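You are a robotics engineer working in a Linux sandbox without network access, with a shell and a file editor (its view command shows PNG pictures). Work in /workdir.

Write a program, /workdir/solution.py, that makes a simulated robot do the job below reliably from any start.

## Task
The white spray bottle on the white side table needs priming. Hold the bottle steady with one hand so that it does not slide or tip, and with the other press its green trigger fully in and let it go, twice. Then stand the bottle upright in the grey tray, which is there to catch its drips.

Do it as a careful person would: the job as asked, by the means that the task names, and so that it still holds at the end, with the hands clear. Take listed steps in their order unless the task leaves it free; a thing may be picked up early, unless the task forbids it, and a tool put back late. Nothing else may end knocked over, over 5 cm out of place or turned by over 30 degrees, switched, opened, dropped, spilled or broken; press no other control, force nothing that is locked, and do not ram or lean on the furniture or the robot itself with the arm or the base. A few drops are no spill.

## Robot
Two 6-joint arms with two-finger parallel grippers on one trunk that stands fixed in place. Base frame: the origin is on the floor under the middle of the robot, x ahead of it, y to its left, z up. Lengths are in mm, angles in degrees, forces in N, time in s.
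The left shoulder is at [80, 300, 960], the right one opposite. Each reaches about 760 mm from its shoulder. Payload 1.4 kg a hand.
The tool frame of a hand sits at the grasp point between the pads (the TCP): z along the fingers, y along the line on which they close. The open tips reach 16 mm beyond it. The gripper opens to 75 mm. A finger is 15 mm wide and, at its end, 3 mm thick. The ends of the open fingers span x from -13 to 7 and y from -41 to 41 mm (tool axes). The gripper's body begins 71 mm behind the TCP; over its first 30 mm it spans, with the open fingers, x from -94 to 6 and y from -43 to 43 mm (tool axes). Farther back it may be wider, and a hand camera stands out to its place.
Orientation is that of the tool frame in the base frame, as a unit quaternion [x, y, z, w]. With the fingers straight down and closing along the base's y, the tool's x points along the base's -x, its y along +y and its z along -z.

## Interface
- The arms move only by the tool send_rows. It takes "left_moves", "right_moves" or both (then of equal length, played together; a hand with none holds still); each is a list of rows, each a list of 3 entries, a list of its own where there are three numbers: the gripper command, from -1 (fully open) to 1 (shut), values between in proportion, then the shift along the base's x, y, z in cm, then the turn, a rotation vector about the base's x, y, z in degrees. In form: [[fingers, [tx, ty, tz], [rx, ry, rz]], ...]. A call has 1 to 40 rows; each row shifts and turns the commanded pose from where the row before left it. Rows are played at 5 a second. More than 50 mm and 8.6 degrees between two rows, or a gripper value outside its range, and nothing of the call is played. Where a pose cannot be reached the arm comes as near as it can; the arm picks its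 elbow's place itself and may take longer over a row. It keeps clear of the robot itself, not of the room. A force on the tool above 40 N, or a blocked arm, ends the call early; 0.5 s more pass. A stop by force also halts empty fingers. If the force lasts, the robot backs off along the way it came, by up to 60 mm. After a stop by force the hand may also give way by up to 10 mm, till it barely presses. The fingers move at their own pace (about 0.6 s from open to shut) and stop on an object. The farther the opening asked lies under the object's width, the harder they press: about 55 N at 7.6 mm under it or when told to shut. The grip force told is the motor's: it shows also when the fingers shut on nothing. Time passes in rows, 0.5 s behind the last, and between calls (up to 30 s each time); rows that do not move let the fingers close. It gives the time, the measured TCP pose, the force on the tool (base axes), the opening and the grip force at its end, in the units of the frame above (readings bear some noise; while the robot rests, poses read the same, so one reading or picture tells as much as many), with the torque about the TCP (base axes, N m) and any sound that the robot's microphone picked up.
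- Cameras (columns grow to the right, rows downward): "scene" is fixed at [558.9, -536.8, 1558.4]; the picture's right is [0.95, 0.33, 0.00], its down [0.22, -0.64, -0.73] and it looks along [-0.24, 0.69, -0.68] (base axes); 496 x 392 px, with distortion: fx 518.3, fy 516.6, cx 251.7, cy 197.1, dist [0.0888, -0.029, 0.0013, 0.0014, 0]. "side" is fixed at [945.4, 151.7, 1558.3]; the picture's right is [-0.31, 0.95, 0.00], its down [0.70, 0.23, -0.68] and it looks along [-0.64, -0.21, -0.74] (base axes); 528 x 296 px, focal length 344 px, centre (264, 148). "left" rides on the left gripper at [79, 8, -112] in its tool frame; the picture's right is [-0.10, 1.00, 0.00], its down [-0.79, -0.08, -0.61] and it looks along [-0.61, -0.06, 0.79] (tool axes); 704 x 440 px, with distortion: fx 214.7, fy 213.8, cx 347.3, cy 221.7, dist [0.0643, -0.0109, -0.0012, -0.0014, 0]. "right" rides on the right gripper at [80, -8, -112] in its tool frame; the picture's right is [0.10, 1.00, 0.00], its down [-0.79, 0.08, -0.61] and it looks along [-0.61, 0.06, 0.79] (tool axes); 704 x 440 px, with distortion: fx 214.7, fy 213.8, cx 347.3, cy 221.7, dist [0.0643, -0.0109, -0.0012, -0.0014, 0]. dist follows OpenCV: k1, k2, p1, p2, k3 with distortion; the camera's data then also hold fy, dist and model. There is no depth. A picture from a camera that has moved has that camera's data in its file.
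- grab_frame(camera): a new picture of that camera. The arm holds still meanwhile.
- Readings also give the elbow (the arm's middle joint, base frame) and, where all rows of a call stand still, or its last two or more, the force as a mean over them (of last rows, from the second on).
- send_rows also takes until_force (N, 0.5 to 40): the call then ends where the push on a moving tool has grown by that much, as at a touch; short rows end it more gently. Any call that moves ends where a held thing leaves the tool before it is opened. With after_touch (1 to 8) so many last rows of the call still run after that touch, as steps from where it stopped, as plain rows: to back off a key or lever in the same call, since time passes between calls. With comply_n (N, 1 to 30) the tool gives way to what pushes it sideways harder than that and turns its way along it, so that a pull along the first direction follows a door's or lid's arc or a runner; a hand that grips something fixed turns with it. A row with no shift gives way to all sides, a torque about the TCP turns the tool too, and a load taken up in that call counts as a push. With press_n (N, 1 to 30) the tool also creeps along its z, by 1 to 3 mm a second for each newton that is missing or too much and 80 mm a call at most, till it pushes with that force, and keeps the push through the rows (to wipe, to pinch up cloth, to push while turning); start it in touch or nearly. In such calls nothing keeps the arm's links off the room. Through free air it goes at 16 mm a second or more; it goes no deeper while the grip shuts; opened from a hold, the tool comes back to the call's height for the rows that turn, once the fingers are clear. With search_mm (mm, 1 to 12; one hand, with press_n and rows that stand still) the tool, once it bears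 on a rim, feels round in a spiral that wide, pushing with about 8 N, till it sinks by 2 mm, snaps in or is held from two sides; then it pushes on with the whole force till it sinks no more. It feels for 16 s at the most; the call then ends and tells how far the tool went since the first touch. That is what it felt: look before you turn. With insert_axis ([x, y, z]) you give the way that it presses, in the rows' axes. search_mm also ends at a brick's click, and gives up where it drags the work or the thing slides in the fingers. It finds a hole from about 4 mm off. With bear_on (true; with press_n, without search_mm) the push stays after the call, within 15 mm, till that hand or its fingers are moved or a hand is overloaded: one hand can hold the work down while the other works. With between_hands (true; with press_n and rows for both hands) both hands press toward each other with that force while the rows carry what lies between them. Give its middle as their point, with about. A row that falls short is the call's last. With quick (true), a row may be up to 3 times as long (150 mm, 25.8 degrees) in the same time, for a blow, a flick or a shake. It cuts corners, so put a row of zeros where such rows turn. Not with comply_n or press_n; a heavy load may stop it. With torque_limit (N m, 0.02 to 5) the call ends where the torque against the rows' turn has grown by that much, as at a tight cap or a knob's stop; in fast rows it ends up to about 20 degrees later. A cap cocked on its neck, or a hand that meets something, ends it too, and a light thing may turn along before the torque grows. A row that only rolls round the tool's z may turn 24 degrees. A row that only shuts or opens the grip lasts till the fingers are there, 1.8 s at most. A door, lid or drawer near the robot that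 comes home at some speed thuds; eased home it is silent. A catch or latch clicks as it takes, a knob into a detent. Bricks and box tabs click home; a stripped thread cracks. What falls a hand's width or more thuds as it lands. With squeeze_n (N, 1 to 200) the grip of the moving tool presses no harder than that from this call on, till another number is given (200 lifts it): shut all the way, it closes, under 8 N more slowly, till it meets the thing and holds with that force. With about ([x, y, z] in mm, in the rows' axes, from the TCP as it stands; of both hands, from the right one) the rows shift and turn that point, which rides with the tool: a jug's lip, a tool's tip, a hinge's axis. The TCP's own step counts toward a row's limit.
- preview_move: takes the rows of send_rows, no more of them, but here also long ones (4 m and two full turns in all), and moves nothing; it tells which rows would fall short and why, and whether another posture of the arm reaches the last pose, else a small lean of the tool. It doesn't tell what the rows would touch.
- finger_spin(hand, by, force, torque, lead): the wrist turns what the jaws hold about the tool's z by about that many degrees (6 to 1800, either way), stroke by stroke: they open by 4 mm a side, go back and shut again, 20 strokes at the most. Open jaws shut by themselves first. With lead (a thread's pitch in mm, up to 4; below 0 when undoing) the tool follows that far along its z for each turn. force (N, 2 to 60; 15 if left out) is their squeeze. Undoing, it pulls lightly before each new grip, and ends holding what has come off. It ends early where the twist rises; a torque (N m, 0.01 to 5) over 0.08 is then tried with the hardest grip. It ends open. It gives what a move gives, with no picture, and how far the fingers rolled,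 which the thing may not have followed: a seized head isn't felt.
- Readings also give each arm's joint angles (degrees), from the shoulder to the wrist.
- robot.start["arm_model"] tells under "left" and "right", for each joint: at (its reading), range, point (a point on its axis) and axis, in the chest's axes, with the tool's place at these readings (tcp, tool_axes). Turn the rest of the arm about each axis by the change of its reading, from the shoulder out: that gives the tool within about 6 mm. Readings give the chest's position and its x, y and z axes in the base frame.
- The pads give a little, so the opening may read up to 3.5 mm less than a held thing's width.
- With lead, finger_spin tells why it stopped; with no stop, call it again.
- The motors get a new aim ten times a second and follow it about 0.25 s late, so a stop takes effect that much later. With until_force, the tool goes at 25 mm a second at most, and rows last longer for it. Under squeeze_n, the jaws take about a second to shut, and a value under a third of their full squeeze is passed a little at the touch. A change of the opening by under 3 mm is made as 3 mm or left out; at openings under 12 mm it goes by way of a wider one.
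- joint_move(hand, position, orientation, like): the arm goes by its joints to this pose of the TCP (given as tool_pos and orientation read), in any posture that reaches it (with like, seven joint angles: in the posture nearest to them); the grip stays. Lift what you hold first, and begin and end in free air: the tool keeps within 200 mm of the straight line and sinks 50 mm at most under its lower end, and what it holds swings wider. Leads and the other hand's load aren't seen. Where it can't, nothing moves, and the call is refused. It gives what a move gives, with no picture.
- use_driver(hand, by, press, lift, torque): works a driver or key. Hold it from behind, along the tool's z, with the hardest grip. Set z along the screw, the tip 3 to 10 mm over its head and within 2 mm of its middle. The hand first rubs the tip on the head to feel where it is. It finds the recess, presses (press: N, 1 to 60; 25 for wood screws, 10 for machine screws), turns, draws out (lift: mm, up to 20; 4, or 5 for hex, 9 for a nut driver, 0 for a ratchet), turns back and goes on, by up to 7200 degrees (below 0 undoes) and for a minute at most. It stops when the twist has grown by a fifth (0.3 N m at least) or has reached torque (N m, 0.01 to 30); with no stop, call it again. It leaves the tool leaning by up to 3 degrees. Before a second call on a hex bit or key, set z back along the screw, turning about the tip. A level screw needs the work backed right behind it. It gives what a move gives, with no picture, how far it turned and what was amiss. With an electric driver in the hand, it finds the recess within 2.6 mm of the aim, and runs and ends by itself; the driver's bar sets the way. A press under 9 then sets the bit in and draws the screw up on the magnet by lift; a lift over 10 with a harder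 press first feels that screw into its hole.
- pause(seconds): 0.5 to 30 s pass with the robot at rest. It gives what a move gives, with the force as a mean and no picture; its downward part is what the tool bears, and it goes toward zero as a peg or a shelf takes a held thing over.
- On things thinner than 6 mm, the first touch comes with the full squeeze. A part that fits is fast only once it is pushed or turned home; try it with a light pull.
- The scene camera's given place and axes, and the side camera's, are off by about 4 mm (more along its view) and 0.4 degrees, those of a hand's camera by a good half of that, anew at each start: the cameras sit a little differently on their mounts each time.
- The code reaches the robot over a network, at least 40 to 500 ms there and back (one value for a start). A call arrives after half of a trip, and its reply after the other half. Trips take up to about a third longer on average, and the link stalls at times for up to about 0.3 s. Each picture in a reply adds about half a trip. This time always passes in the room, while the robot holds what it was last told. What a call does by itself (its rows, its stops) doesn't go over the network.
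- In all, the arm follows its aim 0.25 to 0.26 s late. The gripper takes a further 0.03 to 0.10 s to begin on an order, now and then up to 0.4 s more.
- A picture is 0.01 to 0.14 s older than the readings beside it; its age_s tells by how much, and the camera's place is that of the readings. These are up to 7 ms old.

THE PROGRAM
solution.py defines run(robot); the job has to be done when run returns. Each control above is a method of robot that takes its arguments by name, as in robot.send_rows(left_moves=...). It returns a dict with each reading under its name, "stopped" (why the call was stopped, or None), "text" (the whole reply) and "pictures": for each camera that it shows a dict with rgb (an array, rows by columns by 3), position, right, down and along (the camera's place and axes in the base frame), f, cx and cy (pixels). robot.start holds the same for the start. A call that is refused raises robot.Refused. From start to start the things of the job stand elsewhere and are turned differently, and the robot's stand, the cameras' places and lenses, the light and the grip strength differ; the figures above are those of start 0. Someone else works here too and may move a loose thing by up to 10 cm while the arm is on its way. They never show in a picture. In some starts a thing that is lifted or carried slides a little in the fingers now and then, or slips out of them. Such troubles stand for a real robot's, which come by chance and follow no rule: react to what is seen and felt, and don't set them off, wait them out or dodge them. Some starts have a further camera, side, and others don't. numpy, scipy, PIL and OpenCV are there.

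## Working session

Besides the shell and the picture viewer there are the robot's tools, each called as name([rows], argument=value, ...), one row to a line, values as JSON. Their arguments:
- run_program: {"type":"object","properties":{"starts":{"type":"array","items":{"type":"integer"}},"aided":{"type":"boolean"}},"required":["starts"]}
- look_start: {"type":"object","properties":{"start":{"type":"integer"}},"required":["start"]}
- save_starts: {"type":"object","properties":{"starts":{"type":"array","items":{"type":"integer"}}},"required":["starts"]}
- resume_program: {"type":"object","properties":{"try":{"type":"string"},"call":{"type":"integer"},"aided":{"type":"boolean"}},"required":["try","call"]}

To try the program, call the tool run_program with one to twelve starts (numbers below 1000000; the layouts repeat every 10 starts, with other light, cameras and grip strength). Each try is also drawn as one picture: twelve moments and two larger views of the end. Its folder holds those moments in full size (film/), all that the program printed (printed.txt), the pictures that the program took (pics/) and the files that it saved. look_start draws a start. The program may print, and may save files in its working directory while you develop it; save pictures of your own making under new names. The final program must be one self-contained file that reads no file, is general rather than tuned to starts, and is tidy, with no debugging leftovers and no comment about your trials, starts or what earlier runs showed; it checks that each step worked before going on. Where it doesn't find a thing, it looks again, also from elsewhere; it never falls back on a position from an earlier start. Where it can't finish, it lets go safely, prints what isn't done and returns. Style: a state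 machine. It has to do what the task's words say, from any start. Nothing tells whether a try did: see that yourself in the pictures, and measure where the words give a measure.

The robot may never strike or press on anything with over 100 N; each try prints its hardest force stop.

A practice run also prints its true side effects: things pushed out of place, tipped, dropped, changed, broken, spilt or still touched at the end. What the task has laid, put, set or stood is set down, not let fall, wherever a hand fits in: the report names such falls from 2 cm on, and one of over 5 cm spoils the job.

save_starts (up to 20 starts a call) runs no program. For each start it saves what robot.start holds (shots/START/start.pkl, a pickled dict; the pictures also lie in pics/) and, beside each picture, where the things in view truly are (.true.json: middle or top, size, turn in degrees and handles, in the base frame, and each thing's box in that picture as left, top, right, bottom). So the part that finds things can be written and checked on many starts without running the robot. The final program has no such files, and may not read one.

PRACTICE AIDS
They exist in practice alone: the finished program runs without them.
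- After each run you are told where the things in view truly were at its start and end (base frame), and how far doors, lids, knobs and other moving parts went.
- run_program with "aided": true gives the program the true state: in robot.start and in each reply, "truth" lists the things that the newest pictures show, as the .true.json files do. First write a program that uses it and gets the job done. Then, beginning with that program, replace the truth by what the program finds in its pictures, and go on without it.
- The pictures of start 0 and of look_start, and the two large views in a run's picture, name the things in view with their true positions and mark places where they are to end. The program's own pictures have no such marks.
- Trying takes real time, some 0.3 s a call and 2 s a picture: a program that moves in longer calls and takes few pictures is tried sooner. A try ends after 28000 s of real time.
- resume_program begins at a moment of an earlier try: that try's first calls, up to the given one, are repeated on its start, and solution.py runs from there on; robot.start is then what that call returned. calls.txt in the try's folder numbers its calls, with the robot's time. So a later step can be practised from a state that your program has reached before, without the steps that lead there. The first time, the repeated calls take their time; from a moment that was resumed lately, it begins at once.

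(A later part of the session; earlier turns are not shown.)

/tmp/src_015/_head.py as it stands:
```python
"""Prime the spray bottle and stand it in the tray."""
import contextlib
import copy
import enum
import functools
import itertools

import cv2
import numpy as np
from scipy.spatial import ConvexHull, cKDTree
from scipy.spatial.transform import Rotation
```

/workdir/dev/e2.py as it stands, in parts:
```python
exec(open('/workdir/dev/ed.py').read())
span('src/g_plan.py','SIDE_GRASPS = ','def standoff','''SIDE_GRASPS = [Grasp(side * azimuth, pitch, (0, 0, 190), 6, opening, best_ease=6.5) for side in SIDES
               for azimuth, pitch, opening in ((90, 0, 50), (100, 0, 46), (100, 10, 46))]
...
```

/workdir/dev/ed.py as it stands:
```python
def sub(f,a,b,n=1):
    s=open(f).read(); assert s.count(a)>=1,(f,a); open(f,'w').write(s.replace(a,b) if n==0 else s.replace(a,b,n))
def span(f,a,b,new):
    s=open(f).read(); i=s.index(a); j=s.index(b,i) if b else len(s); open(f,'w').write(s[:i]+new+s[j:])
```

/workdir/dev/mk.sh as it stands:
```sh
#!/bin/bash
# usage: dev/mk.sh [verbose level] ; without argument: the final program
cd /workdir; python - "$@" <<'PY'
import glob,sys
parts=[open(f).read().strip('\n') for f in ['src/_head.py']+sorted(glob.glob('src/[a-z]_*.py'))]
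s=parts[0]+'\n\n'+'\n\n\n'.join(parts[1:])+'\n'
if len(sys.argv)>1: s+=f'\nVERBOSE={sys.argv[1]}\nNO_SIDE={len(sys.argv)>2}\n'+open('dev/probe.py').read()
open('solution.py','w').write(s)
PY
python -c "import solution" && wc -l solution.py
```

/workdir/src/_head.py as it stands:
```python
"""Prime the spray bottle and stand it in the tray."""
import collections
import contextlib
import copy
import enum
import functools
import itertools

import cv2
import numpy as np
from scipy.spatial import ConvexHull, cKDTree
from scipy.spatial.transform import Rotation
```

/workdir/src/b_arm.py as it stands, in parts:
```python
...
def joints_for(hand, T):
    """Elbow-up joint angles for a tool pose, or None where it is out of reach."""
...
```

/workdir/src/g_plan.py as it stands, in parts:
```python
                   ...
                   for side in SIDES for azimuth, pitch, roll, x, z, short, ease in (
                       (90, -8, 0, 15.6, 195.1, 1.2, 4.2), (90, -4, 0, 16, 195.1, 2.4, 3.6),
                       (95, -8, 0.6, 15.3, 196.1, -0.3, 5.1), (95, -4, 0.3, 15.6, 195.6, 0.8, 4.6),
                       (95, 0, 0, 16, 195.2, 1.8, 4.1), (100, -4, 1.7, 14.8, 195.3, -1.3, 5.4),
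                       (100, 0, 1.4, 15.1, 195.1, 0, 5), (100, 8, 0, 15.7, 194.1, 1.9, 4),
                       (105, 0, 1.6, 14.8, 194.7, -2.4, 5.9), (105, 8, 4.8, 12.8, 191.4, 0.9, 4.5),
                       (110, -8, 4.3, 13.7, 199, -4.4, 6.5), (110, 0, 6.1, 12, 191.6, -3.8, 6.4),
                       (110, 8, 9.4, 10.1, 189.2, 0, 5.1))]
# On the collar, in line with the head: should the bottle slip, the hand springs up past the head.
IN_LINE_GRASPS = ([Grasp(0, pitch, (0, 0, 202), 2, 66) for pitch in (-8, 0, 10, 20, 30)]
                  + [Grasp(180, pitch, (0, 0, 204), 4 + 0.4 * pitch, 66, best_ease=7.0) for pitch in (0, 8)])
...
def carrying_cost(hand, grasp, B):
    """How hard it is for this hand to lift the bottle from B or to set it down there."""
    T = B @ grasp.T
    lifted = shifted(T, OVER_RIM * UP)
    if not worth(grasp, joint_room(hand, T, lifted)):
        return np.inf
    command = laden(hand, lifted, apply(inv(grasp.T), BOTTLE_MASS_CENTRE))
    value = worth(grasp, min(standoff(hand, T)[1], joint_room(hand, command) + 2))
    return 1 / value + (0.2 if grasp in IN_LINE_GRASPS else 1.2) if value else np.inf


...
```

```bash
cd /workdir; cat src/e_find.py; cat dev/probe.py dev/q1.py dev/q9.py dev/ed.py; ls runs | tail -15; df -h /workdir | tail -1
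```

```text
# ---------------------------------------------------------------- finding things

COLLAR = np.array([0.0, 0.0, 225.0])
TABLE_X, TABLE_Y = np.arange(230.0, 900, 8), np.arange(-520.0, 520, 8)


def steps_to(limit, step):
    return step * np.arange(-round(limit / step), round(limit / step) + 1)


def align(view, thing, spread, thorough=True):
    """Move a camera by about spread mm at most, so that the thing's outline suits its picture.

    Returns the evidence for the thing."""
    anchor = apply(thing.T, COLLAR * (thing.shape is not tray_shape()))
    distance = norm(anchor - view.T[:3, 3])
    gap = max(1.5, 3 * view.focal[0] / distance)
    outline = Outline(view, thing, spacing=1.5 * gap)
    first = outline.only(outline.kind != WHITE)
    if len(first) < 6:
        return 0.0
    if thorough and np.sum(first.local[:, 2] > 190) > 20:
        first = outline.only(outline.local[:, 2] > 190)
    every = len(first) // 70 + 1
    along = (anchor - view.T[:3, 3]) / distance
    across = np.cross(along, UP) / norm(np.cross(along, UP))
    sideways = steps_to(spread, 1.3 * gap * distance / view.focal[0])
    shifts = box(sideways, sideways, steps_to(0.7 * spread * thorough, 0.08 * distance))
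    motions = np.tile(np.eye(4), (len(shifts), 1, 1))
    motions[:, :3, 3] = shifts @ [across, np.cross(along, across), along]
    scores = every * first.only(slice(0, None, every)).score(motions, gap)
    scores *= np.exp(-0.15 * (norm(shifts, axis=1) / spread) ** 2)
    if thorough:
        turns = np.array([twist(np.r_[0, 0, 0, turn], anchor) for turn in
                          box(steps_to(9, 1.5), steps_to(6, 2), [0]) @ [np.cross(UP, across), across, UP]])
        motions = (motions[np.argsort(scores)[-8:], None] @ turns).reshape(-1, 4, 4)
        every = len(outline) // 200 + 1
        scores = every * outline.only(slice(0, None, every)).score(motions, gap)
    view.error = inv(motions[np.argmax(scores)]) @ view.error
    return scores.max()


def table_grid(height):
    return box(TABLE_X, TABLE_Y, [TABLE_TOP + height]).reshape(len(TABLE_X), len(TABLE_Y), 3)


def colour_votes(view, mask, heights):
    """For each place on the table: how near the mask is to where these heights above it show."""
    nearest = cv2.distanceTransform((~mask).astype(np.uint8), cv2.DIST_L2, 3)
    votes = 1.0
    for points in map(table_grid, heights):
        uv, distance = view.project(points), norm(points - view.T[:3, 3], axis=-1)
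        miss = sample(nearest, uv) * distance / view.focal[0] / (8 + np.radians(view.doubt[3]) * distance)
        votes = votes * np.where(view.shows(uv), 0.05 + 1 / (1 + miss ** 2), 0.25)
    return votes


def bottle_votes(view):
    return colour_votes(view, view.green > 0.5, (COLLAR[2] - 5, 60))


def stamp_votes(view):
    red, green, blue = np.moveaxis(view.image, -1, 0)
    return colour_votes(view, (red - blue > 0.13 * (red + blue) + 6) & (red > green), (15, 60))


def tray_votes(view):
    """For each place on the table: how much darker it is than the white top on most sides of it."""
    uv = view.project(table_grid(TRAY_HEIGHT / 2))
    seen = view.shows(uv).astype(np.float32)
    light = sample(view.light, uv) * seen
    light = np.clip(light / (np.percentile(light, 90) + 1), 0, 1)
    share = cv2.blur(seen, (11, 11))
    middle = cv2.blur(light, (11, 11)) / np.maximum(share, 0.1)
    padded = np.pad(np.where(seen, light, 0.7), 13)
    ring = np.round(oval(0, 12.5, 12.5, count=16)[:, :2]).astype(int)
    around = np.sort([np.roll(padded, step, (0, 1))[13:-13, 13:-13] for step in ring], 0)[3]
    return np.clip(around - middle, 0, 0.3) * share ** 2


def best_places(votes, count):
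    """The peaks of a vote over the table, the highest first."""
    votes = cv2.GaussianBlur(votes, (0, 0), 1)
    places = []
    for _ in range(count):
        i, j = np.unravel_index(np.argmax(votes), votes.shape)
        places.append(np.array([TABLE_X[i], TABLE_Y[j], TABLE_TOP]))
        votes[np.hypot(TABLE_X[:, None] - TABLE_X[i], TABLE_Y - TABLE_Y[j]) < 70] = 0
    return places


def agreement(view, thing):
    """How many points of the outline the picture confirms, and how many there are."""
    outline = Outline(view, thing)
    if len(outline) < 4:
        return np.zeros(2)
    offset, weight = outline.find(2.5)
    white_on_white = (weight < 0.2) & (sample(view.light, outline.uv + 3 * outline.normals) > 0.65 * view.white)
    worth = np.where(outline.kind == WHITE, np.where(white_on_white, 0.12, 0.25), 1.0)
    return np.array([worth @ ((abs(offset) < 1.3) & (weight > 0.2)), worth.sum()])


def merit(counts, shape):
    return counts[0] - 0.75 * shape.share * counts[1]


def convincing(counts, shape):
    return counts[0] >= max(10, shape.share * counts[1])


def names(views):
    return [view.name for view in views]


def updated(views, fitted, doubt=None):
    """Copies of the views, with the camera errors of those that have been fitted."""
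    views = [copy.copy(view) for view in views]
    for view, source in itertools.product(views, fitted):
        if view.name == source.name:
            view.error, view.doubt = source.error, view.doubt if doubt is None else doubt
    return views


def lock_on(view, thing, spreads):
    """A copy of the view, its camera moved to where the picture suits the thing best."""
    trials = []
    for spread in spreads:
        trial, pinned = copy.copy(view), Thing(thing.shape, thing.T, PINNED)
        if spread:
            align(trial, pinned, spread)
        trial.doubt = np.maximum(view.doubt, [spread] * 3 + [spread / 12] * 3)
        fit([trial], [pinned], (6, 4, 3, 2.5), [thing.T, view.error])
        trial.doubt = view.doubt
        trials.append((agreement(trial, thing), trial))
    return max(trials, key=lambda trial: merit(trial[0], thing.shape))


def locate(views, thing, spreads):
    """Correct a thing's pose by the views that show it near there. Returns those views."""
    locks = [(view, *lock_on(view, thing, spreads)) for view in views]
    locks = [(view, locked) for view, counts, locked in locks if convincing(counts, thing.shape)]
    kept = [locked for _, locked in locks]
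    if kept:
        fit(kept, [thing], (5, 4, 3, 2.5, 2.5), [thing.T] + [view.error for view, _ in locks])
    return kept


def likeliest(views, guesses, spreads):
    """Of these guesses at a thing, the one that the views bear out best, and the views that show it."""
    def support(thing, kept):
        return sum(merit(agreement(view, thing), thing.shape) for view in kept)

    return max([(thing, locate(views, thing, spreads)) for thing in guesses], key=lambda found: support(*found))


def search(views, shape, places, yaws):
    """Seek a standing thing near these places. Returns it and the two or more views that show it, or None."""
    best, found = 0.0, None
    for place in places:
        scores = np.array([sum(align(copy.copy(view), Thing(shape, pose(rz(yaw), place)), 48, False)
                               for view in views) for yaw in yaws])
        peaks = np.flatnonzero((scores >= np.roll(scores, 1)) & (scores >= np.roll(scores, -1)))
        for k in sorted(peaks, key=lambda k: -scores[k])[:3]:
            thing = Thing(shape, pose(rz(yaws[k]), place))
            if not locate(views, thing, [48]):
                continue
            kept = locate(views, thing, [0, 32])
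            unconfirmed = [view for view in views if view.name not in names(kept)]
            counts = sum(agreement(view, thing) for view in kept + unconfirmed)
            if kept and counts[0] > 35 and merit(counts, shape) > best:
                best, found = merit(counts, shape), (thing, kept)
        if found and len(found[1]) > len(views) / 2 and best > 50:
            break
    return found if found and len(found[1]) >= 2 else None


def find_bottle(views):
    places = best_places(sum(map(bottle_votes, views)), 4)
    return search(views, bottle_shape(), places, np.arange(0, 360, 20))


def find_tray(views, expected, bottle):
    """Seek the tray where it is expected, then all over the table and under the bottle."""
    if expected:
        tray = Thing(tray_shape(), expected.T)
        kept = locate(views, tray, [0, 32])
        counts = sum((agreement(view, tray) for view in kept), np.zeros(2))
        if convincing(counts, tray.shape) and (len(kept) >= 2 or counts[0] > 35):
            return tray, kept
    places = best_places(sum(map(tray_votes, views)), 4) + [np.r_[bottle.T[:2, 3], TABLE_TOP]]
    return search(views, tray_shape(), places, np.arange(0, 180, 12))


def find_stamp(views):
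    votes = sum(map(stamp_votes, views))
    return best_places(votes, 1)[0] if votes.max() > 0.45 * len(views) else None


def trigger_angle(view, bottle):
    """How far the picture shows the trigger pressed, or None where it doesn't show it well."""
    angles = np.arange(0, TRIGGER_TRAVEL + 1, 2.0)
    scores = []
    for angle in angles:
        outline = Outline(view, Thing(bottle_shape(angle), bottle.T), spacing=1.5)
        trigger = outline.only((outline.local[:, 0] > 20) & (abs(outline.local[:, 2] - 215) < 20))
        scores.append(trigger.evidence(trigger.uv[None], 1.5).sum() / max(len(trigger), 25) if len(trigger) else 0)
    return angles[np.argmax(scores)] if max(scores) > 0.3 else None


def between_fingers(view):
    """The brightness down the strip of a hand's picture that lies between its fingers."""
    u, v = view.tcp_pixel
    return np.log(view.light[v - 50:v + 50, u - 8:u + 8].mean(1) + 10)


# ======== development probe (never part of the final program)
import pickle, time, traceback
np.set_printoptions(precision=1, suppress=True, linewidth=200)
import io
NO_SIDE = globals().get('NO_SIDE', False)
LOG = []; DETAIL = io.StringIO(); _print = print
def print(*a, file=None):
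    _print(*a, file=DETAIL)
    if file is None or VERBOSE > 1: _print(*a)
def _thing(tr, n, key='centre'):
    l = [t for t in tr or [] if t['name'] == n and key in t]
    return l[0] if l else None
def _tb(tr):
    b = _thing(tr, 'spray bottle')
    if not b: return None
    R = rz(b['yaw'] + 180)
    return pose(R, np.array(b['centre']) + R @ [-2.3, 0, -135])
def _desc(g): return f'az{yaw_of(g.T@pose(ry(-90))):.0f}/p{np.degrees(np.arcsin(-g.T[2,2])):.0f}/w{g.width}'
class _Spy:
    def __init__(s, r): s.r, s.start, s.Refused, s.last, s.n = r, r.start, r.Refused, r.start, 0
    def send_rows(s, **k):
        s.last = s.r.send_rows(**k); s.n += 1; return s.last
    def joint_move(s, **k):
        s.last = s.r.joint_move(**k); s.n += 1; return s.last
    def pause(s, **k):
        s.last = s.r.pause(**k); s.n += 1; return s.last
    def grab_frame(s, **k):
        r = s.r.grab_frame(**k); s.n += 1; c = k['camera']; J = s.job
        p = dict(r['pictures'][c]); p['jpg'] = cv2.imencode('.png', p.pop('rgb'))[1]
        LOG.append(dict(n=s.n, state=J._st, cam=c, pic=p, truth=r.get('truth'), r={a: b for a, b in J.rig.readings.items() if a not in ('pictures', 'text', 'truth')},
                        offset={h: inv(J.rig.read(h)) @ J.rig.tool(h) for h in HANDS}, camerr=dict(J.rig.camera_error), B=J.bottle and J.bottle.T, tray=J.tray and J.tray.T, in_hand=J.in_hand, carrier=J.carrier))
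        if r.get('truth'): s.truth = r['truth']
        return r
def _tell(J, tag):
    tr = J.rig.robot.last.get('truth'); out = [f'#{J.rig.robot.n} {J.rig.readings["time"]:.0f}s', tag]
    if J.bottle:
        B = J.carried() if J.carrier else J.bottle.T; out += ['B', B[:3, 3], f'{yaw_of(B):.0f} t{tilt_of(B):.1f}']
        b = _thing(tr, 'spray bottle')
        if b: out += ['| true', _tb(tr)[:3, 3], f'{wrap(b["yaw"]+180):.0f} t{b["tilt"]}']
        t = _thing(tr, 'spray bottle trigger', 'now')
        if t and t['now'] > .5: out += ['trig', t['now']]
        for h, g in J.grasps.items():
            G = B @ g.T
            out += ['|', h[0], apply(inv(G), J.rig.tool(h)[:3, 3]), rotvec((inv(G) @ J.rig.tool(h))[:3, :3]), f'w{J.rig.width(h)} f{J.rig.readings[h+"_finger_force"]}']
    print(*out, file=DETAIL)
def _wrap(name, after=None):
    f = getattr(Job, name)
    def g(J, *a, **k):
        if after is None: J._st = name
        r = f(J, *a, **k)
        if after: after(J, r, *a)
        else:
            if name == 'make_plan' and r in (State.HOLD, State.PICK):
                print(f'#{J.rig.robot.n} plan', J.plan[0], _desc(J.plan[1]), _desc(J.plan[2]) if r is State.HOLD else (J.plan[2][:3, 3], round(yaw_of(J.plan[2]))))
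                print('   tray', J.tray.T[:2, 3], round(yaw_of(J.tray.T)), 'stamp', J.stamp, file=DETAIL)
            elif name not in ('raise_hands', 'make_plan'): _tell(J, name)
        return r
    setattr(Job, name, g)
for _n in 'raise_hands survey make_plan hold reach_trigger press let_go pick lift carry take_aim lower withdraw recover give_up'.split(): _wrap(_n)
if VERBOSE:
    _wrap('sight', lambda J, r, h, *c: _tell(J, f'  sight {h[0]} dq {J.rig.misreading[h].errors} {J.rig.misreading[h].rest[:3,3]}'))
    _wrap('close_up', lambda J, r, h: _tell(J, f'  close {h[0]} dq {J.rig.misreading[h].errors}'))
    _wrap('watch', lambda J, r, *a: _tell(J, f'  watch tray {J.tray.T[:2,3]} {yaw_of(J.tray.T):.0f} F{J.rig.readings[J.carrier+"_wrist_force"]}'))
    _wrap('bring', lambda J, r, B, *a: _tell(J, f'  bring {B[:3,3]}'))
    _wrap('has_slid', lambda J, r: r and _tell(J, '  slid!'))
    _wrap('seen_trigger', lambda J, r, h: print('   angle', r, file=DETAIL))
HOPS = []
_hop = Rig.hop
def _logged_hop(rig, hand, command, expected):
    q0 = read_joints(rig.readings, hand); c0 = rig.command.get(hand)
    try: _hop(rig, hand, command, expected)
    finally: HOPS.append(dict(n=rig.robot.n, st=rig.robot.job._st, hand=hand, q0=q0, c0=c0, c=np.clip(command, JOINT_LOW, JOINT_HIGH), w=rig.width(hand), want=joints_for(hand, expected), q=read_joints(rig.readings, hand), in_hand=rig.robot.job.in_hand, t=rig.readings['time']))
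Rig.hop = _logged_hop
def run(robot):
    spy = _Spy(robot)
    if NO_SIDE: spy.start = dict(robot.start, pictures={k: v for k, v in robot.start['pictures'].items() if k != 'side'})
    J = spy.job = Job(spy); J._st = ''; t = time.process_time()
    try: J.run()
    except Exception: print(traceback.format_exc())
    print('cpu', round(time.process_time() - t), 'pictures', len(LOG), 'setbacks', J.setbacks)
    pickle.dump(LOG, open('log.pkl', 'wb')); pickle.dump(HOPS, open('hops.pkl', 'wb')); open('detail.txt', 'w').write(DETAIL.getvalue())
exec(open('/workdir/dev/p2.py').read().split("if __name__")[0])
for i in range(10):
    J=job(i);t=time.time();W=priming_ways(J.bottle.T,J.failures,J.surroundings());p=J.priming_plan()
    print(i,len(W),p and (p[0],desc(p[1]),desc(p[2]),round(standoff(p[0],J.bottle.T@p[1].T)[1]),round(standoff(other(p[0]),J.bottle.T@p[2].T)[1]),round(gap_between(p[1],p[2]))))
    if not p:
        J.make_plan();h,g,D=J.plan;print('   turn',h,desc(g),D[:2,3],round(yaw_of(D)),round(time.time()-t,1));J.bottle.T=D;p=J.priming_plan();print('   ',p[0],desc(p[1]),desc(p[2]))
exec(open('/workdir/dev/p2.py').read().split("if __name__")[0])
W=float(sys.argv[1])
def joint_room(hand, *poses):
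    room = np.inf
    for T in poses:
        q = joints_for(hand, T)
        if q is None:
            return -90.0
        room = min(room, (q - JOINT_LOW-[0,0,W,0,0,0]).min(), (JOINT_HIGH - q).min())
    return room
for i in range(10):
    J=job(i);out=f'{i}'
    for k in range(6):
        st=J.make_plan()
        if st is State.HOLD:
            h,a,b=J.plan;out+=f' | prime {h[0]} {desc(a)} + {desc(b)} el{joints_for(h,J.bottle.T@a.T)[2]:.0f},{joints_for(other(h),J.bottle.T@b.T)[2]:.0f}';J.presses=2
        elif st is State.PICK:
            h,g,D=J.plan;out+=f'\n     carry {h[0]} {desc(g)} {D[:2,3]} ask{wrap(yaw_of(D)-yaw_of(J.tray.T),180):.0f} el{joints_for(h,J.bottle.T@g.T)[2]:.0f},{joints_for(h,shifted(D,41*UP)@g.T)[2]:.0f} c{carrying_cost(h,g,J.bottle.T):.2f},{carrying_cost(h,g,D):.2f}';J.bottle.T=D
        else: out+=f' {st.name}';break
    print(out)
def sub(f,a,b,n=1):
    s=open(f).read(); assert s.count(a)>=1,(f,a); open(f,'w').write(s.replace(a,b) if n==0 else s.replace(a,b,n))
def span(f,a,b,new):
    s=open(f).read(); i=s.index(a); j=s.index(b,i) if b else len(s); open(f,'w').write(s[:i]+new+s[j:])
025_start37
025_start38
025_start39
026_start40
026_start41
026_start42
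026_start43
026_start44
026_start45
026_start46
026_start47
026_start48
026_start49
027_start42
028_start42
/dev/vda        252G  2.7G   79G   4% /
```

```bash
cd /workdir; dev/mk.sh; cat dev/p2.py; time python dev/q9.py 16; cat runs/028_start42/printed.txt | head -40
```

```text
1604 solution.py
exec(open('/workdir/dev/base.py').read())
def desc(g): return f'az{yaw_of(g.T@pose(ry(-90))):.0f} p{np.degrees(np.arcsin(-g.T[2,2])):.0f} w{g.width} e{g.ease:.1f}'
class Fake:
    Refused=KeyError
    def __init__(s,st): s.start=st
def job(i):
    J=Job(Fake(pickle.load(open(f'shots/{i}/start.pkl','rb'))));tr=start_truth(i)
    J.bottle=Thing(bottle_shape(),true_bottle(tr));J.tray=Thing(tray_shape(),true_tray(tr));J.stamp=np.r_[thing(tr,'rubber stamp')['centre'][:2],820]
    return J
if __name__=='__main__':
  print([round(joint_room(h,l[h])) for l in LOOKOUTS for h in HANDS])
  for i in range(10):
    J=job(i);t=time.time()
    H,hold,pinch=J.priming_plan()
    print(i,H,desc(hold),desc(pinch))
    for k in range(4):
        t=time.time();h,g,D=J.carrying_plan(*tray_poses(J.tray.T));J.in_hand=inv(g.T);J.goal=D;W=[]
        J.travel=lambda w,T:W.append((T[:3,3],round(yaw_of(T@pose(ry(-90)))),round(np.degrees(np.arcsin(-T[2,2])))))
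        J.post_watcher(h)
        print('    carry',h,desc(g),D[:3,3],'askew',round(wrap(yaw_of(D)-yaw_of(J.tray.T),180)),'turn',round(wrap(yaw_of(D)-yaw_of(J.bottle.T))),[round(carrying_cost(h,g,x),2) for x in (J.bottle.T,D)],'hops',len(carry_path(h,J.in_hand,J.bottle.T,D,J.tray.T)),round(time.time()-t,1),'watcher',*W[0])
        J.bottle.T=D
        if in_tray(D,J.tray.T): break
0 | prime r az0 p30 w23 e5.0 + az-110 p-0 w30 e6.2 el110,110
     carry r az0 p30 w30 e9.0 [ 416.  -117.1] ask49 el125,110 c0.31,0.31
     carry l az0 p20 w30 e9.0 [575. 103.] ask0 el77,86 c0.31,0.31 END
1
     carry r az0 p20 w30 e9.0 [ 393.8 -132.3] ask-32 el124,124 c0.37,0.31 | prime r az0 p30 w56 e8.5 + az-110 p-0 w30 e6.2 el147,122
     carry r az0 p-0 w30 e9.0 [436. 220.] ask0 el152,74 c0.38,0.31 END
2 | prime r az0 p20 w23 e5.0 + az-95 p-8 w30 e5.1 el97,75
     carry r az0 p-0 w30 e9.0 [692.  35.] ask0 el128,58 c0.31,0.37 END
3 | prime r az180 p38 w23 e5.0 + az110 p-0 w30 e6.2 el72,125
     carry r az180 p-0 w30 e7.0 [548.8  34. ] ask40 el126,99 c0.31,0.31
     carry l az180 p-0 w30 e7.0 [711. 109.] ask0 el106,73 c0.32,0.31 END
4 | prime l az0 p30 w56 e8.5 + az95 p-0 w30 e3.6 el115,138
     carry l az0 p10 w30 e9.0 [585.  37.] ask0 el114,74 c0.31,0.33 END
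5 | prime r az180 p38 w23 e5.0 + az110 p-0 w30 e6.2 el91,110
     carry r az180 p8 w30 e7.0 [601. -83.] ask-0 el136,97 c0.31,0.31 END
6 | prime r az180 p38 w23 e5.0 + az110 p-0 w30 e6.2 el99,121
     carry r az180 p8 w30 e7.0 [495.8 -26.6] ask84 el145,107 c0.33,0.32
     carry l az180 p-0 w30 e7.0 [671. 127.] ask22 el113,61 c0.32,0.39 END
7
     carry l az0 p30 w30 e9.0 [ 355.8 -113.4] ask-19 el86,92 c0.31,0.31 | prime l az0 p30 w56 e8.5 + az105 p8 w30 e4.1 el125,150
     carry l az0 p30 w30 e9.0 [440.  47.] ask0 el101,104 c0.31,0.31 END
8 | prime l az0 p30 w56 e8.5 + az95 p-0 w30 e3.6 el123,133
     carry l az0 p30 w30 e9.0 [477.1 -40.3] ask-64 el100,71 c0.31,0.31
     carry r az0 p10 w30 e9.0 [627. -29.] ask0 el116,70 c0.32,0.31 END
9 | prime r az180 p38 w23 e5.0 + az110 p-0 w30 e6.2 el78,124
     carry r az180 p-0 w30 e7.0 [702. -47.] ask-7 el131,65 c0.32,0.32 END
#3 78s    settle x3 B [ 539.1 -105.2  820. ] 12 t0.0 | true [ 539.7 -107.4  820. ] 11 t0 | r [-1.  -0.9  1.6] [0.7 0.  0.1] w23.9 f50.3 | l [-0.1 -5.6  0.2] [-0.2 -0.  -0. ] w75.0 f0.0
   angle 20.0
#5 81s press B [ 539.1 -105.2  820. ] 12 t0.0 | true [ 539.7 -107.4  820. ] 11 t0 trig 20.0 | r [-1.3 -0.9  1.9] [ 0.7 -0.2  0.1] w23.9 f50.8 | l [ 1.  -7.9  0.5] [-0.1  0.2 -3. ] w41.9 f36.7
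#10 88s    settle x4 B [ 539.1 -105.2  820. ] 12 t0.0 | true [ 539.7 -106.4  820. ] 11 t0 | r [-1.3 -0.5  1.9] [ 0.7 -0.1  0. ] w23.9 f50.7 | l [ 0.6  0.5 -0.5] [ 0.1 -0.  -0.1] w74.9 f0.2
#11 88s   close l dq [-0.3 -0.1 -0.3  4.1 -2.7  1.4] B [ 539.1 -105.2  820. ] 12 t0.0 | true [ 539.7 -106.4  820. ] 11 t0 | r [-1.3 -0.5  1.9] [ 0.7 -0.1  0. ] w23.9 f50.7 | l [ 2.  -0.6  2.2] [ 0.5  0.2 -0.3] w74.9 f0.2
   angle 0.0
#12 88s let_go B [ 539.1 -105.2  820. ] 12 t0.0 | true [ 539.7 -106.4  820. ] 11 t0 | r [-1.3 -0.5  1.9] [ 0.7 -0.1  0. ] w23.9 f50.7 | l [ 2.  -0.6  2.2] [ 0.5  0.2 -0.3] w74.9 f0.2
#16 94s    settle x4 B [ 539.1 -105.2  820. ] 12 t0.0 | true [ 539.7 -106.4  820. ] 11 t0 | r [-1.2 -0.4  1.9] [ 0.5 -0.1  0. ] w23.9 f51.0 | l [-0.6 -5.6  0.2] [-0.1  0.1  0. ] w74.9 f0.1
   angle 20.0
#18 97s press B [ 539.1 -105.2  820. ] 12 t0.0 | true [ 539.7 -105.4  820. ] 11 t0 trig 20.0 | r [-1.5  0.3  2.3] [ 0.6 -0.2  0.1] w23.9 f50.9 | l [ 1.4 -7.9 -0.3] [ 0.2  0.5 -2.9] w42.1 f38.3
#22 103s    settle x3 B [ 539.1 -105.2  820. ] 12 t0.0 | true [ 539.8 -104.5  820. ] 12 t0 | r [-1.5  0.6  2.2] [ 0.5 -0.1 -0.1] w23.9 f50.9 | l [-1.7 -0.5  0.8] [ 0.1 -0.3  0.6] w75.0 f0.1
#23 103s   close l dq [-0.5 -0.2 -0.3  3.9 -2.5  1. ] B [ 539.1 -105.2  820. ] 12 t0.0 | true [ 539.8 -104.5  820. ] 12 t0 | r [-1.5  0.6  2.2] [ 0.5 -0.1 -0.1] w23.9 f50.9 | l [-3.8 -3.   2.7] [ 0.5 -0.4  0.5] w75.0 f0.1
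   angle 0.0
#24 103s let_go B [ 539.1 -105.2  820. ] 12 t0.0 | true [ 539.8 -104.5  820. ] 12 t0 | r [-1.5  0.6  2.2] [ 0.5 -0.1 -0.1] w23.9 f50.9 | l [-3.8 -3.   2.7] [ 0.5 -0.4  0.5] w75.0 f0.1
#28 109s    settle x4 B [ 539.1 -105.2  820. ] 12 t0.0 | true [ 539.8 -104.5  820. ] 12 t0 | r [-1.4  0.6  2.3] [ 0.5 -0.1 -0.1] w23.9 f51.0 | l [-1.9 -5.1  0.2] [ 0.  -0.2  0.2] w75.0 f0.0
   angle 20.0
#30 111s press B [ 539.1 -105.2  820. ] 12 t0.0 | true [ 540.8 -105.5  820. ] 12 t0 trig 20.0 | r [-1.7  0.2  2.5] [ 0.5 -0.3 -0. ] w23.9 f50.7 | l [-0.3 -9.9  1.1] [ 0.6  0.2 -3.1] w41.6 f30.8
#35 118s    settle x4 B [ 539.1 -105.2  820. ] 12 t0.0 | true [ 539.8 -104.5  820. ] 12 t0 | r [-1.7  0.6  2.4] [ 0.5 -0.3 -0.1] w23.9 f51.3 | l [-1.1  0.   0.6] [ 0.2 -0.1  0.3] w74.6 f0.1
#36 118s   close l dq [-0.3 -0.1 -0.3  3.6 -2.1  0.9] B [ 539.1 -105.2  820. ] 12 t0.0 | true [ 539.8 -104.5  820. ] 12 t0 | r [-1.7  0.6  2.4] [ 0.5 -0.3 -0.1] w23.9 f51.3 | l [ 0.3  1.4 -1. ] [ 0.6 -0.2  0.2] w74.6 f0.1
   angle 0.0
#37 118s let_go B [ 539.1 -105.2  820. ] 12 t0.0 | true [ 539.8 -104.5  820. ] 12 t0 | r [-1.7  0.6  2.4] [ 0.5 -0.3 -0.1] w23.9 f51.3 | l [ 0.3  1.4 -1. ] [ 0.6 -0.2  0.2] w74.6 f0.1
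#40 123s    settle x3 B [ 539.1 -105.2  820. ] 12 t0.0 | true [ 539.8 -105.5  820. ] 12 t0 | r [-1.7  0.6  2.4] [ 0.5 -0.3 -0.1] w23.9 f50.6 | l [ 0.8 -5.7  0.5] [-0.   0.  -0.1] w74.6 f0.1
   angle 20.0
#42 126s press B [ 539.1 -105.2  820. ] 12 t0.0 | true [ 540.8 -105.5  820. ] 12 t0 trig 20.0 | r [-1.8  0.5  2.7] [ 0.5 -0.3 -0.1] w23.9 f51.5 | l [ 2.7 -9.1  1. ] [ 0.3  0.4 -3.2] w41.3 f30.6
#47 133s    settle x4 B [ 539.1 -105.2  820. ] 12 t0.0 | true [ 539.8 -104.5  820. ] 12 t0 | r [-1.9  0.8  2.7] [ 0.4 -0.3 -0.2] w23.9 f51.3 | l [-0.6  0.2  1.1] [ 0.3 -0.1  0. ] w75.0 f0.0
#48 133s   close l dq [-0.5 -0.2 -0.4  3.6 -2.   0.7] B [ 539.1 -105.2  820. ] 12 t0.0 | true [ 539.8 -104.5  820. ] 12 t0 | r [-1.9  0.8  2.7] [ 0.4 -0.3 -0.2] w23.9 f51.3 | l [-1.7 -1.6  3.4] [ 0.7 -0.2 -0. ] w75.0 f0.0
   angle 0.0
#49 133s let_go B [ 539.1 -105.2  820. ] 12 t0.0 | true [ 539.8 -104.5  820. ] 12 t0 | r [-1.9  0.8  2.7] [ 0.4 -0.3 -0.2] w23.9 f51.3 | l [-1.7 -1.6  3.4] [ 0.7 -0.2 -0. ] w75.0 f0.0
#53 139s    settle x4 B [ 539.1 -105.2  820. ] 12 t0.0 | true [ 539.8 -104.5  820. ] 12 t0 | r [-1.9  0.8  2.7] [ 0.4 -0.3 -0.2] w23.9 f51.3 | l [ 0.1 -4.8 -0.1] [-0.3 -0.1  0.3] w75.0 f0.0
   angle 20.0
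#55 141s press B [ 539.1 -105.2  820. ] 12 t0.0 | true [ 540.8 -104.5  820. ] 12 t0 trig 20.0 | r [-2.   0.5  2.9] [ 0.4 -0.3  0.1] w23.9 f50.9 | l [ 0.2 -9.8  0.6] [ 0.7  0.4 -3.1] w41.3 f30.5
#60 148s    settle x4 B [ 539.1 -105.2  820. ] 12 t0.0 | true [ 540.8 -104.5  820. ] 12 t0 | r [-2.   0.9  2.8] [ 0.4 -0.3 -0.2] w23.9 f50.9 | l [-1.5 -0.1  0.9] [ 0.3 -0.1  0.2] w75.0 f0.1
#61 148s   close l dq [-0.6 -0.2 -0.4  3.6 -2.1  0.7] B [ 539.1 -105.2  820. ] 12 t0.0 | true [ 540.8 -104.5  820. ] 12 t0 | r [-2.   0.9  2.8] [ 0.4 -0.3 -0.2] w23.9 f50.9 | l [-1.3 -1.5  2.1] [ 0.3 -0.1  0.2] w75.0 f0.1
   angle 0.0
#62 148s let_go B [ 539.1 -105.2  820. ] 12 t0.0 | true [ 540.8 -104.5  820. ] 12 t0 | r [-2.   0.9  2.8] [ 0.4 -0.3 -0.2] w23.9 f50.9 | l [-1.3 -1.5  2.1] [ 0.3 -0.1  0.2] w75.0 f0.1
real	0m21.965s
user	0m22.013s
sys	0m0.047s
```

```bash
cd /workdir; cp -r src /tmp/src_before; python - <<'E'
import sys; sys.path.insert(0,'dev')
from ed import *
span('src/g_plan.py',"                       (90, -8, 0, 15.6, 195.1","# On the collar, in line",
"""                       (95, 0, 0, 16, 195.2, 1.8, 4.1), (100, -4, 1.7, 14.8, 195.3, -1.3, 5.4),
                       (100, 0, 1.4, 15.1, 195.1, 0, 5), (100, 8, 0, 15.7, 194.1, 1.9, 4),
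                       (105, 0, 1.6, 14.8, 194.7, -2.4, 5.9), (105, 8, 4.8, 12.8, 191.4, 0.9, 4.5),
                       (110, -8, 4.3, 13.7, 199, -4.4, 6.5), (110, 0, 6.1, 12, 191.6, -3.8, 6.4),
                       (110, 8, 9.4, 10.1, 189.2, 0, 5.1))]
""")
sub('src/g_plan.py',"""    return 1 / value + (0.2 if grasp in IN_LINE_GRASPS else 1.2) if value else np.inf
""","""    stretch = max(85 - joints_for(hand, lifted)[2], 0) / 150
    return 1 / value + stretch + (0.2 if grasp in IN_LINE_GRASPS else 1.2) if value else np.inf
""")
E
dev/mk.sh; time python dev/q9.py 16
```

```text
1603 solution.py
0 | prime r az0 p30 w23 e5.0 + az-110 p-0 w30 e6.2 el110,110
     carry r az0 p20 w30 e9.0 [463.7 -51.1] ask49 el136,105 c0.31,0.31
     carry l az0 p10 w30 e9.0 [575. 103.] ask0 el102,98 c0.32,0.31 END
1
     carry r az0 p20 w30 e9.0 [ 393.8 -132.3] ask-32 el124,124 c0.37,0.31 | prime r az0 p30 w56 e8.5 + az-110 p-0 w30 e6.2 el147,122
     carry r az0 p-0 w30 e9.0 [436. 220.] ask-7 el152,79 c0.38,0.35 END
2 | prime r az0 p30 w56 e8.5 + az-100 p-4 w30 e5.4 el122,68
     carry r az0 p-0 w30 e9.0 [692.  35.] ask0 el128,58 c0.31,0.55 END
3 | prime r az180 p38 w23 e5.0 + az110 p-0 w30 e6.2 el72,125
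     carry r az180 p-0 w30 e7.0 [548.8  34. ] ask40 el126,99 c0.31,0.31
     carry l az180 p-0 w30 e7.0 [711. 109.] ask0 el106,73 c0.32,0.39 END
4 | prime l az0 p30 w56 e8.5 + az95 p-0 w30 e3.6 el115,138
     carry l az0 p-0 w30 e9.0 [585.  37.] ask7 el121,91 c0.31,0.31 END
5 | prime r az180 p38 w23 e5.0 + az110 p-0 w30 e6.2 el91,110
     carry r az180 p8 w30 e7.0 [601. -83.] ask-0 el136,97 c0.31,0.31 END
6 | prime r az180 p38 w23 e5.0 + az110 p-0 w30 e6.2 el99,121
     carry r az180 p8 w30 e7.0 [495.8 -26.6] ask84 el145,107 c0.33,0.32
     carry l az180 p-0 w30 e7.0 [671. 127.] ask22 el113,61 c0.32,0.55 END
7
     carry l az0 p20 w30 e9.0 [ 355.8 -113.4] ask-19 el99,106 c0.31,0.31 | prime l az0 p30 w56 e8.5 + az105 p8 w30 e4.1 el125,150
     carry l az0 p30 w30 e9.0 [440.  47.] ask0 el101,104 c0.31,0.31 END
8 | prime l az0 p30 w56 e8.5 + az95 p-0 w30 e3.6 el123,133
     carry l az0 p10 w30 e9.0 [477.1 -40.3] ask-64 el122,99 c0.31,0.31
     carry r az0 p-0 w30 e9.0 [627. -29.] ask0 el124,81 c0.35,0.34 END
9 | prime r az180 p38 w23 e5.0 + az110 p-0 w30 e6.2 el78,124
     carry r az180 p-0 w30 e7.0 [702. -47.] ask-7 el131,65 c0.32,0.45 END
real	0m20.705s
user	0m20.757s
sys	0m0.054s
```

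```bash
cd /workdir; sed -i '/^NEARLY_KNOWN/d' src/d_vision.py; grep -n NEARLY_KNOWN -r src dev | head; dev/mk.sh 1
```

```text
1688 solution.py
```

run_program(starts=[52,58,50,51,53,54,55,56,57,59])

```text
start 52: the program ran to its end; ended at 193 s after 179 calls; force stops 0; side effects: none; picture: runs/029_start52/film.png
truly, at the start (base frame, mm): spray bottle middle [541.0, -108.0, 955.0], turned -169.0 degrees; spray bottle trigger middle [577.0, -100.0, 1045.0], turned to -0.0 degrees (shut 0.0, open 20.0); housing tray top [692.0, 35.0, 823.0], turned 34.0 degrees; rubber stamp middle [718.0, 204.0, 859.0], turned -90.0 degrees; housing tray middle [692.0, 35.0, 834.0], turned 34.0 degrees; workpiece pallet middle [632.0, 640.0, 823.0], turned -90.0 degrees
truly, at the end (base frame, mm): spray bottle middle [696.0, 35.0, 958.0], turned -146.0 degrees; spray bottle trigger middle [726.0, 56.0, 1048.0], turned to -0.0 degrees (shut 0.0, open 20.0); housing tray top [692.0, 35.0, 823.0], turned 34.0 degrees
truly, parts that move: spray bottle trigger turns from 0 (shut) to 20 (open) degrees: -0 at the start, -0 to 20 on the way, -0 at the end
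#8 plan right az0/p30/w56 az-100/p-4/w30
#88 plan right az0/p-0/w30 (array([691.9,  37.4, 823.3]), 34)
Done: the bottle is primed and stands in the tray.
cpu 16 pictures 64 setbacks 0

start 58: the program ran to its end; ended at 271 s after 238 calls; force stops 0; side effects: none; picture: runs/029_start58/film.png
truly, at the start (base frame, mm): spray bottle middle [415.0, -46.0, 955.0], turned 160.0 degrees; spray bottle trigger middle [450.0, -58.0, 1045.0], turned to -0.0 degrees (shut 0.0, open 20.0); housing tray top [627.0, -29.0, 823.0], turned 59.0 degrees; rubber stamp middle [618.0, 145.0, 859.0], turned -90.0 degrees; workpiece pallet middle [532.0, 590.0, 823.0], turned -90.0 degrees; housing tray middle [627.0, -29.0, 834.0], turned 59.0 degrees
truly, at the end (base frame, mm): spray bottle middle [631.0, -28.0, 958.0], turned -130.0 degrees; spray bottle trigger middle [655.0, 0.0, 1048.0], turned to -0.0 degrees (shut 0.0, open 20.0); housing tray top [627.0, -29.0, 823.0], turned 59.0 degrees; rubber stamp middle [618.0, 145.0, 859.0], turned -90.0 degrees
truly, parts that move: spray bottle trigger turns from 0 (shut) to 20 (open) degrees: -0 at the start, -0 to 20 on the way, -0 at the end
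#8 plan left az0/p30/w56 az95/p-0/w30
#77 plan left az0/p20/w30 (array([482.5, -34.4, 820. ]), -6)
#144 plan right az0/p-0/w30 (array([633.2, -24.4, 822.7]), 52)
Done: the bottle is primed and stands in the tray.
cpu 24 pictures 96 setbacks 0

start 50: the program ran to its end; ended at 426 s after 353 calls; force stops 0; side effects: none; picture: runs/029_start50/film.png
truly, at the start (base frame, mm): spray bottle middle [418.0, -116.0, 955.0], turned -151.0 degrees; spray bottle trigger middle [450.0, -98.0, 1045.0], turned to -0.0 degrees (shut 0.0, open 20.0); housing tray top [575.0, 103.0, 823.0], turned -50.0 degrees; rubber stamp middle [621.0, 240.0, 859.0], turned -90.0 degrees; housing tray middle [575.0, 103.0, 834.0], turned -50.0 degrees; workpiece pallet middle [582.0, 590.0, 823.0], turned -90.0 degrees
truly, at the end (base frame, mm): spray bottle middle [576.0, 103.0, 958.0], turned 126.0 degrees; spray bottle trigger middle [597.0, 73.0, 1048.0], turned to -0.0 degrees (shut 0.0, open 20.0); housing tray top [575.0, 103.0, 823.0], turned -50.0 degrees; rubber stamp middle [621.0, 240.0, 859.0], turned -90.0 degrees; housing tray middle [575.0, 103.0, 834.0], turned -50.0 degrees
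truly, parts that move: spray bottle trigger turns from 0 (shut) to 20 (open) degrees: -0 at the start, -0 to 20 on the way, -0 at the end
#8 plan right az0/p30/w23 az-110/p-0/w30
LET_GO: the trigger didn't come back
#80 plan right az0/p20/w30 (array([464.5, -49.9, 820. ]), -2)
#146 plan left az0/p10/w30 (array([576.9, 103. , 822.2]), -50)
AIM: the carried bottle or the tray isn't seen
#264 plan left az0/p20/w30 (array([575.2, 103.2, 822.8]), -50)
Done: the bottle is primed and stands in the tray.
cpu 45 pictures 164 setbacks 2

start 51: the program ran to its end; ended at 285 s after 283 calls; force stops 0; side effects: none; picture: runs/029_start51/film.png
truly, at the start (base frame, mm): spray bottle middle [396.0, -133.0, 955.0], turned 163.0 degrees; spray bottle trigger middle [432.0, -143.0, 1045.0], turned to -0.0 degrees (shut 0.0, open 20.0); housing tray top [436.0, 220.0, 823.0], turned -90.0 degrees; housing tray middle [436.0, 220.0, 834.0], turned -90.0 degrees; rubber stamp middle [586.0, 240.0, 859.0], turned -90.0 degrees; workpiece pallet middle [532.0, 590.0, 823.0], turned -90.0 degrees
truly, at the end (base frame, mm): spray bottle middle [437.0, 223.0, 958.0], turned -98.0 degrees; spray bottle trigger middle [442.0, 259.0, 1048.0], turned to -0.0 degrees (shut 0.0, open 20.0); housing tray top [436.0, 220.0, 823.0], turned -90.0 degrees; housing tray middle [436.0, 220.0, 834.0], turned -90.0 degrees; rubber stamp middle [586.0, 240.0, 859.0], turned -90.0 degrees
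truly, parts that move: spray bottle trigger turns from 0 (shut) to 20 (open) degrees: -0 at the start, -0 to 20 on the way, -0 at the end
#8 plan right az0/p20/w30 (array([ 391.5, -136.6,  820. ]), 59)
#105 plan right az0/p30/w56 az-110/p-0/w30
#167 plan right az0/p-0/w30 (array([434.2, 214.8, 822.6]), 83)
Done: the bottle is primed and stands in the tray.
cpu 32 pictures 127 setbacks 0

start 53: the program ran to its end; ended at 281 s after 281 calls; force stops 0; side effects: none; picture: runs/029_start53/film.png
truly, at the start (base frame, mm): spray bottle middle [478.0, 0.0, 955.0], turned 54.0 degrees; spray bottle trigger middle [456.0, -30.0, 1045.0], turned to -0.0 degrees (shut 0.0, open 20.0); housing tray top [711.0, 109.0, 823.0], turned -31.0 degrees; rubber stamp middle [718.0, 337.0, 859.0], turned -90.0 degrees; housing tray middle [711.0, 109.0, 834.0], turned -31.0 degrees; workpiece pallet middle [632.0, 640.0, 823.0], turned -90.0 degrees
truly, at the end (base frame, mm): spray bottle middle [722.0, 120.0, 958.0], turned -34.0 degrees; spray bottle trigger middle [692.0, 140.0, 1048.0], turned to -0.0 degrees (shut 0.0, open 20.0); housing tray top [711.0, 109.0, 823.0], turned -31.0 degrees
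truly, parts that move: spray bottle trigger turns from 0 (shut) to 20 (open) degrees: -0 at the start, -0 to 20 on the way, -0 at the end
#8 plan right az180/p38/w23 az110/p-0/w30
#79 plan right az180/p-0/w30 (array([550.7,  31.7, 820. ]), -170)
#153 plan left az180/p-0/w30 (array([714. , 105.2, 822.6]), 149)
Done: the bottle is primed and stands in the tray.
cpu 26 pictures 122 setbacks 0

start 54: the program ran to its end; ended at 206 s after 165 calls; force stops 0; side effects: none; picture: runs/029_start54/film.png
truly, at the start (base frame, mm): spray bottle middle [418.0, -95.0, 955.0], turned 154.0 degrees; spray bottle trigger middle [451.0, -111.0, 1045.0], turned to -0.0 degrees (shut 0.0, open 20.0); housing tray top [585.0, 37.0, 823.0], turned 108.0 degrees; rubber stamp middle [592.0, 190.0, 859.0], turned -90.0 degrees; workpiece pallet middle [582.0, 540.0, 823.0], turned -90.0 degrees; housing tray middle [585.0, 37.0, 834.0], turned 108.0 degrees
truly, at the end (base frame, mm): spray bottle middle [586.0, 35.0, 958.0], turned 116.0 degrees; spray bottle trigger middle [602.0, 2.0, 1048.0], turned to -0.0 degrees (shut 0.0, open 20.0); housing tray top [585.0, 37.0, 823.0], turned 108.0 degrees; rubber stamp middle [592.0, 190.0, 859.0], turned -90.0 degrees
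truly, parts that move: spray bottle trigger turns from 0 (shut) to 20 (open) degrees: -0 at the start, -0 to 20 on the way, -0 at the end
#8 plan left az0/p30/w56 az95/p-0/w30
#68 plan left az0/p-0/w30 (array([585.5,  33.6, 823.3]), -65)
Done: the bottle is primed and stands in the tray.
cpu 17 pictures 69 setbacks 0

start 55: the program ran to its end; ended at 172 s after 166 calls; force stops 0; side effects: none; picture: runs/029_start55/film.png
truly, at the start (base frame, mm): spray bottle middle [444.0, -97.0, 955.0], turned 53.0 degrees; spray bottle trigger middle [422.0, -126.0, 1045.0], turned to -0.0 degrees (shut 0.0, open 20.0); housing tray top [601.0, -83.0, 823.0], turned 42.0 degrees; housing tray middle [601.0, -83.0, 834.0], turned 42.0 degrees; rubber stamp middle [668.0, 152.0, 859.0], turned -90.0 degrees; workpiece pallet middle [582.0, 590.0, 823.0], turned -90.0 degrees
truly, at the end (base frame, mm): spray bottle middle [601.0, -86.0, 958.0], turned 43.0 degrees; spray bottle trigger middle [575.0, -111.0, 1048.0], turned to -0.0 degrees (shut 0.0, open 20.0); housing tray top [601.0, -83.0, 823.0], turned 42.0 degrees
truly, parts that move: spray bottle trigger turns from 0 (shut) to 20 (open) degrees: -0 at the start, -0 to 20 on the way, -0 at the end
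#8 plan right az180/p38/w23 az110/p-0/w30
#82 plan right az180/p8/w30 (array([597.6, -83.7, 822.9]), -138)
Done: the bottle is primed and stands in the tray.
cpu 17 pictures 65 setbacks 0

start 56: the program ran to its end; ended at 304 s after 282 calls; force stops 0; side effects: none; picture: runs/029_start56/film.png
truly, at the start (base frame, mm): spray bottle middle [419.0, -94.0, 955.0], turned 41.0 degrees; spray bottle trigger middle [392.0, -118.0, 1045.0], turned to -0.0 degrees (shut 0.0, open 20.0); housing tray top [671.0, 127.0, 823.0], turned 92.0 degrees; rubber stamp middle [714.0, 240.0, 859.0], turned -90.0 degrees; housing tray middle [671.0, 127.0, 834.0], turned 92.0 degrees; workpiece pallet middle [582.0, 590.0, 823.0], turned -90.0 degrees
truly, at the end (base frame, mm): spray bottle middle [670.0, 129.0, 958.0], turned -64.0 degrees; spray bottle trigger middle [654.0, 162.0, 1048.0], turned to -0.0 degrees (shut 0.0, open 20.0); housing tray top [671.0, 127.0, 823.0], turned 92.0 degrees
truly, parts that move: spray bottle trigger turns from 0 (shut) to 20 (open) degrees: -0 at the start, -0 to 20 on the way, -0 at the end
#8 plan right az180/p38/w23 az110/p-0/w30
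#71 plan right az180/p8/w30 (array([494.9, -24.3, 820. ]), 176)
#143 plan left az180/p-0/w30 (array([669.4, 129.2, 823.1]), 114)
LIFT: the bottle has slipped in the left hand
#175 plan left az180/p-0/w30 (array([670.1, 128.7, 823.2]), 114)
Done: the bottle is primed and stands in the tray.
cpu 30 pictures 118 setbacks 1

start 57: the program ran to its end; ended at 319 s after 221 calls; force stops 0; side effects: none; picture: runs/029_start57/film.png
truly, at the start (base frame, mm): spray bottle middle [358.0, -114.0, 955.0], turned 165.0 degrees; spray bottle trigger middle [394.0, -123.0, 1045.0], turned to -0.0 degrees (shut 0.0, open 20.0); housing tray top [440.0, 47.0, 823.0], turned 154.0 degrees; rubber stamp middle [583.0, 190.0, 859.0], turned -90.0 degrees; housing tray middle [440.0, 47.0, 834.0], turned 154.0 degrees; workpiece pallet middle [532.0, 540.0, 823.0], turned -90.0 degrees; cylinder housing middle [698.0, 606.0, 825.0], turned -90.0 degrees
truly, at the end (base frame, mm): spray bottle middle [445.0, 46.0, 958.0], turned 153.0 degrees; spray bottle trigger middle [478.0, 30.0, 1048.0], turned to -0.0 degrees (shut 0.0, open 20.0); housing tray top [440.0, 47.0, 823.0], turned 154.0 degrees; housing tray middle [440.0, 47.0, 834.0], turned 154.0 degrees; rubber stamp middle [583.0, 190.0, 859.0], turned -90.0 degrees
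truly, parts that move: spray bottle trigger turns from 0 (shut) to 20 (open) degrees: -0 at the start, -0 to 20 on the way, -0 at the end
#8 plan left az0/p20/w30 (array([ 355.5, -113.9,  820. ]), -45)
#72 plan left az0/p30/w56 az105/p8/w30
#142 plan left az0/p30/w30 (array([440.9,  45.9, 820.8]), -26)
Done: the bottle is primed and stands in the tray.
cpu 26 pictures 89 setbacks 0

start 59: the program ran to its end; ended at 209 s after 172 calls; force stops 0; side effects: none; picture: runs/029_start59/film.png
truly, at the start (base frame, mm): spray bottle middle [476.0, -34.0, 955.0], turned 13.0 degrees; spray bottle trigger middle [440.0, -42.0, 1045.0], turned to -0.0 degrees (shut 0.0, open 20.0); housing tray top [702.0, -47.0, 823.0], turned 49.0 degrees; workpiece pallet middle [582.0, 540.0, 823.0], turned -90.0 degrees; rubber stamp middle [719.0, 190.0, 859.0], turned -90.0 degrees; housing tray middle [702.0, -47.0, 834.0], turned 49.0 degrees
truly, at the end (base frame, mm): spray bottle middle [698.0, -47.0, 958.0], turned 42.0 degrees; spray bottle trigger middle [671.0, -72.0, 1048.0], turned to -0.0 degrees (shut 0.0, open 20.0); housing tray top [702.0, -47.0, 823.0], turned 49.0 degrees
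truly, parts that move: spray bottle trigger turns from 0 (shut) to 20 (open) degrees: -0 at the start, -0 to 20 on the way, -0 at the end
#8 plan right az180/p38/w23 az110/p-0/w30
#72 plan right az180/p-0/w30 (array([699.6, -44.7, 822.9]), -138)
Done: the bottle is primed and stands in the tray.
cpu 17 pictures 69 setbacks 0
```

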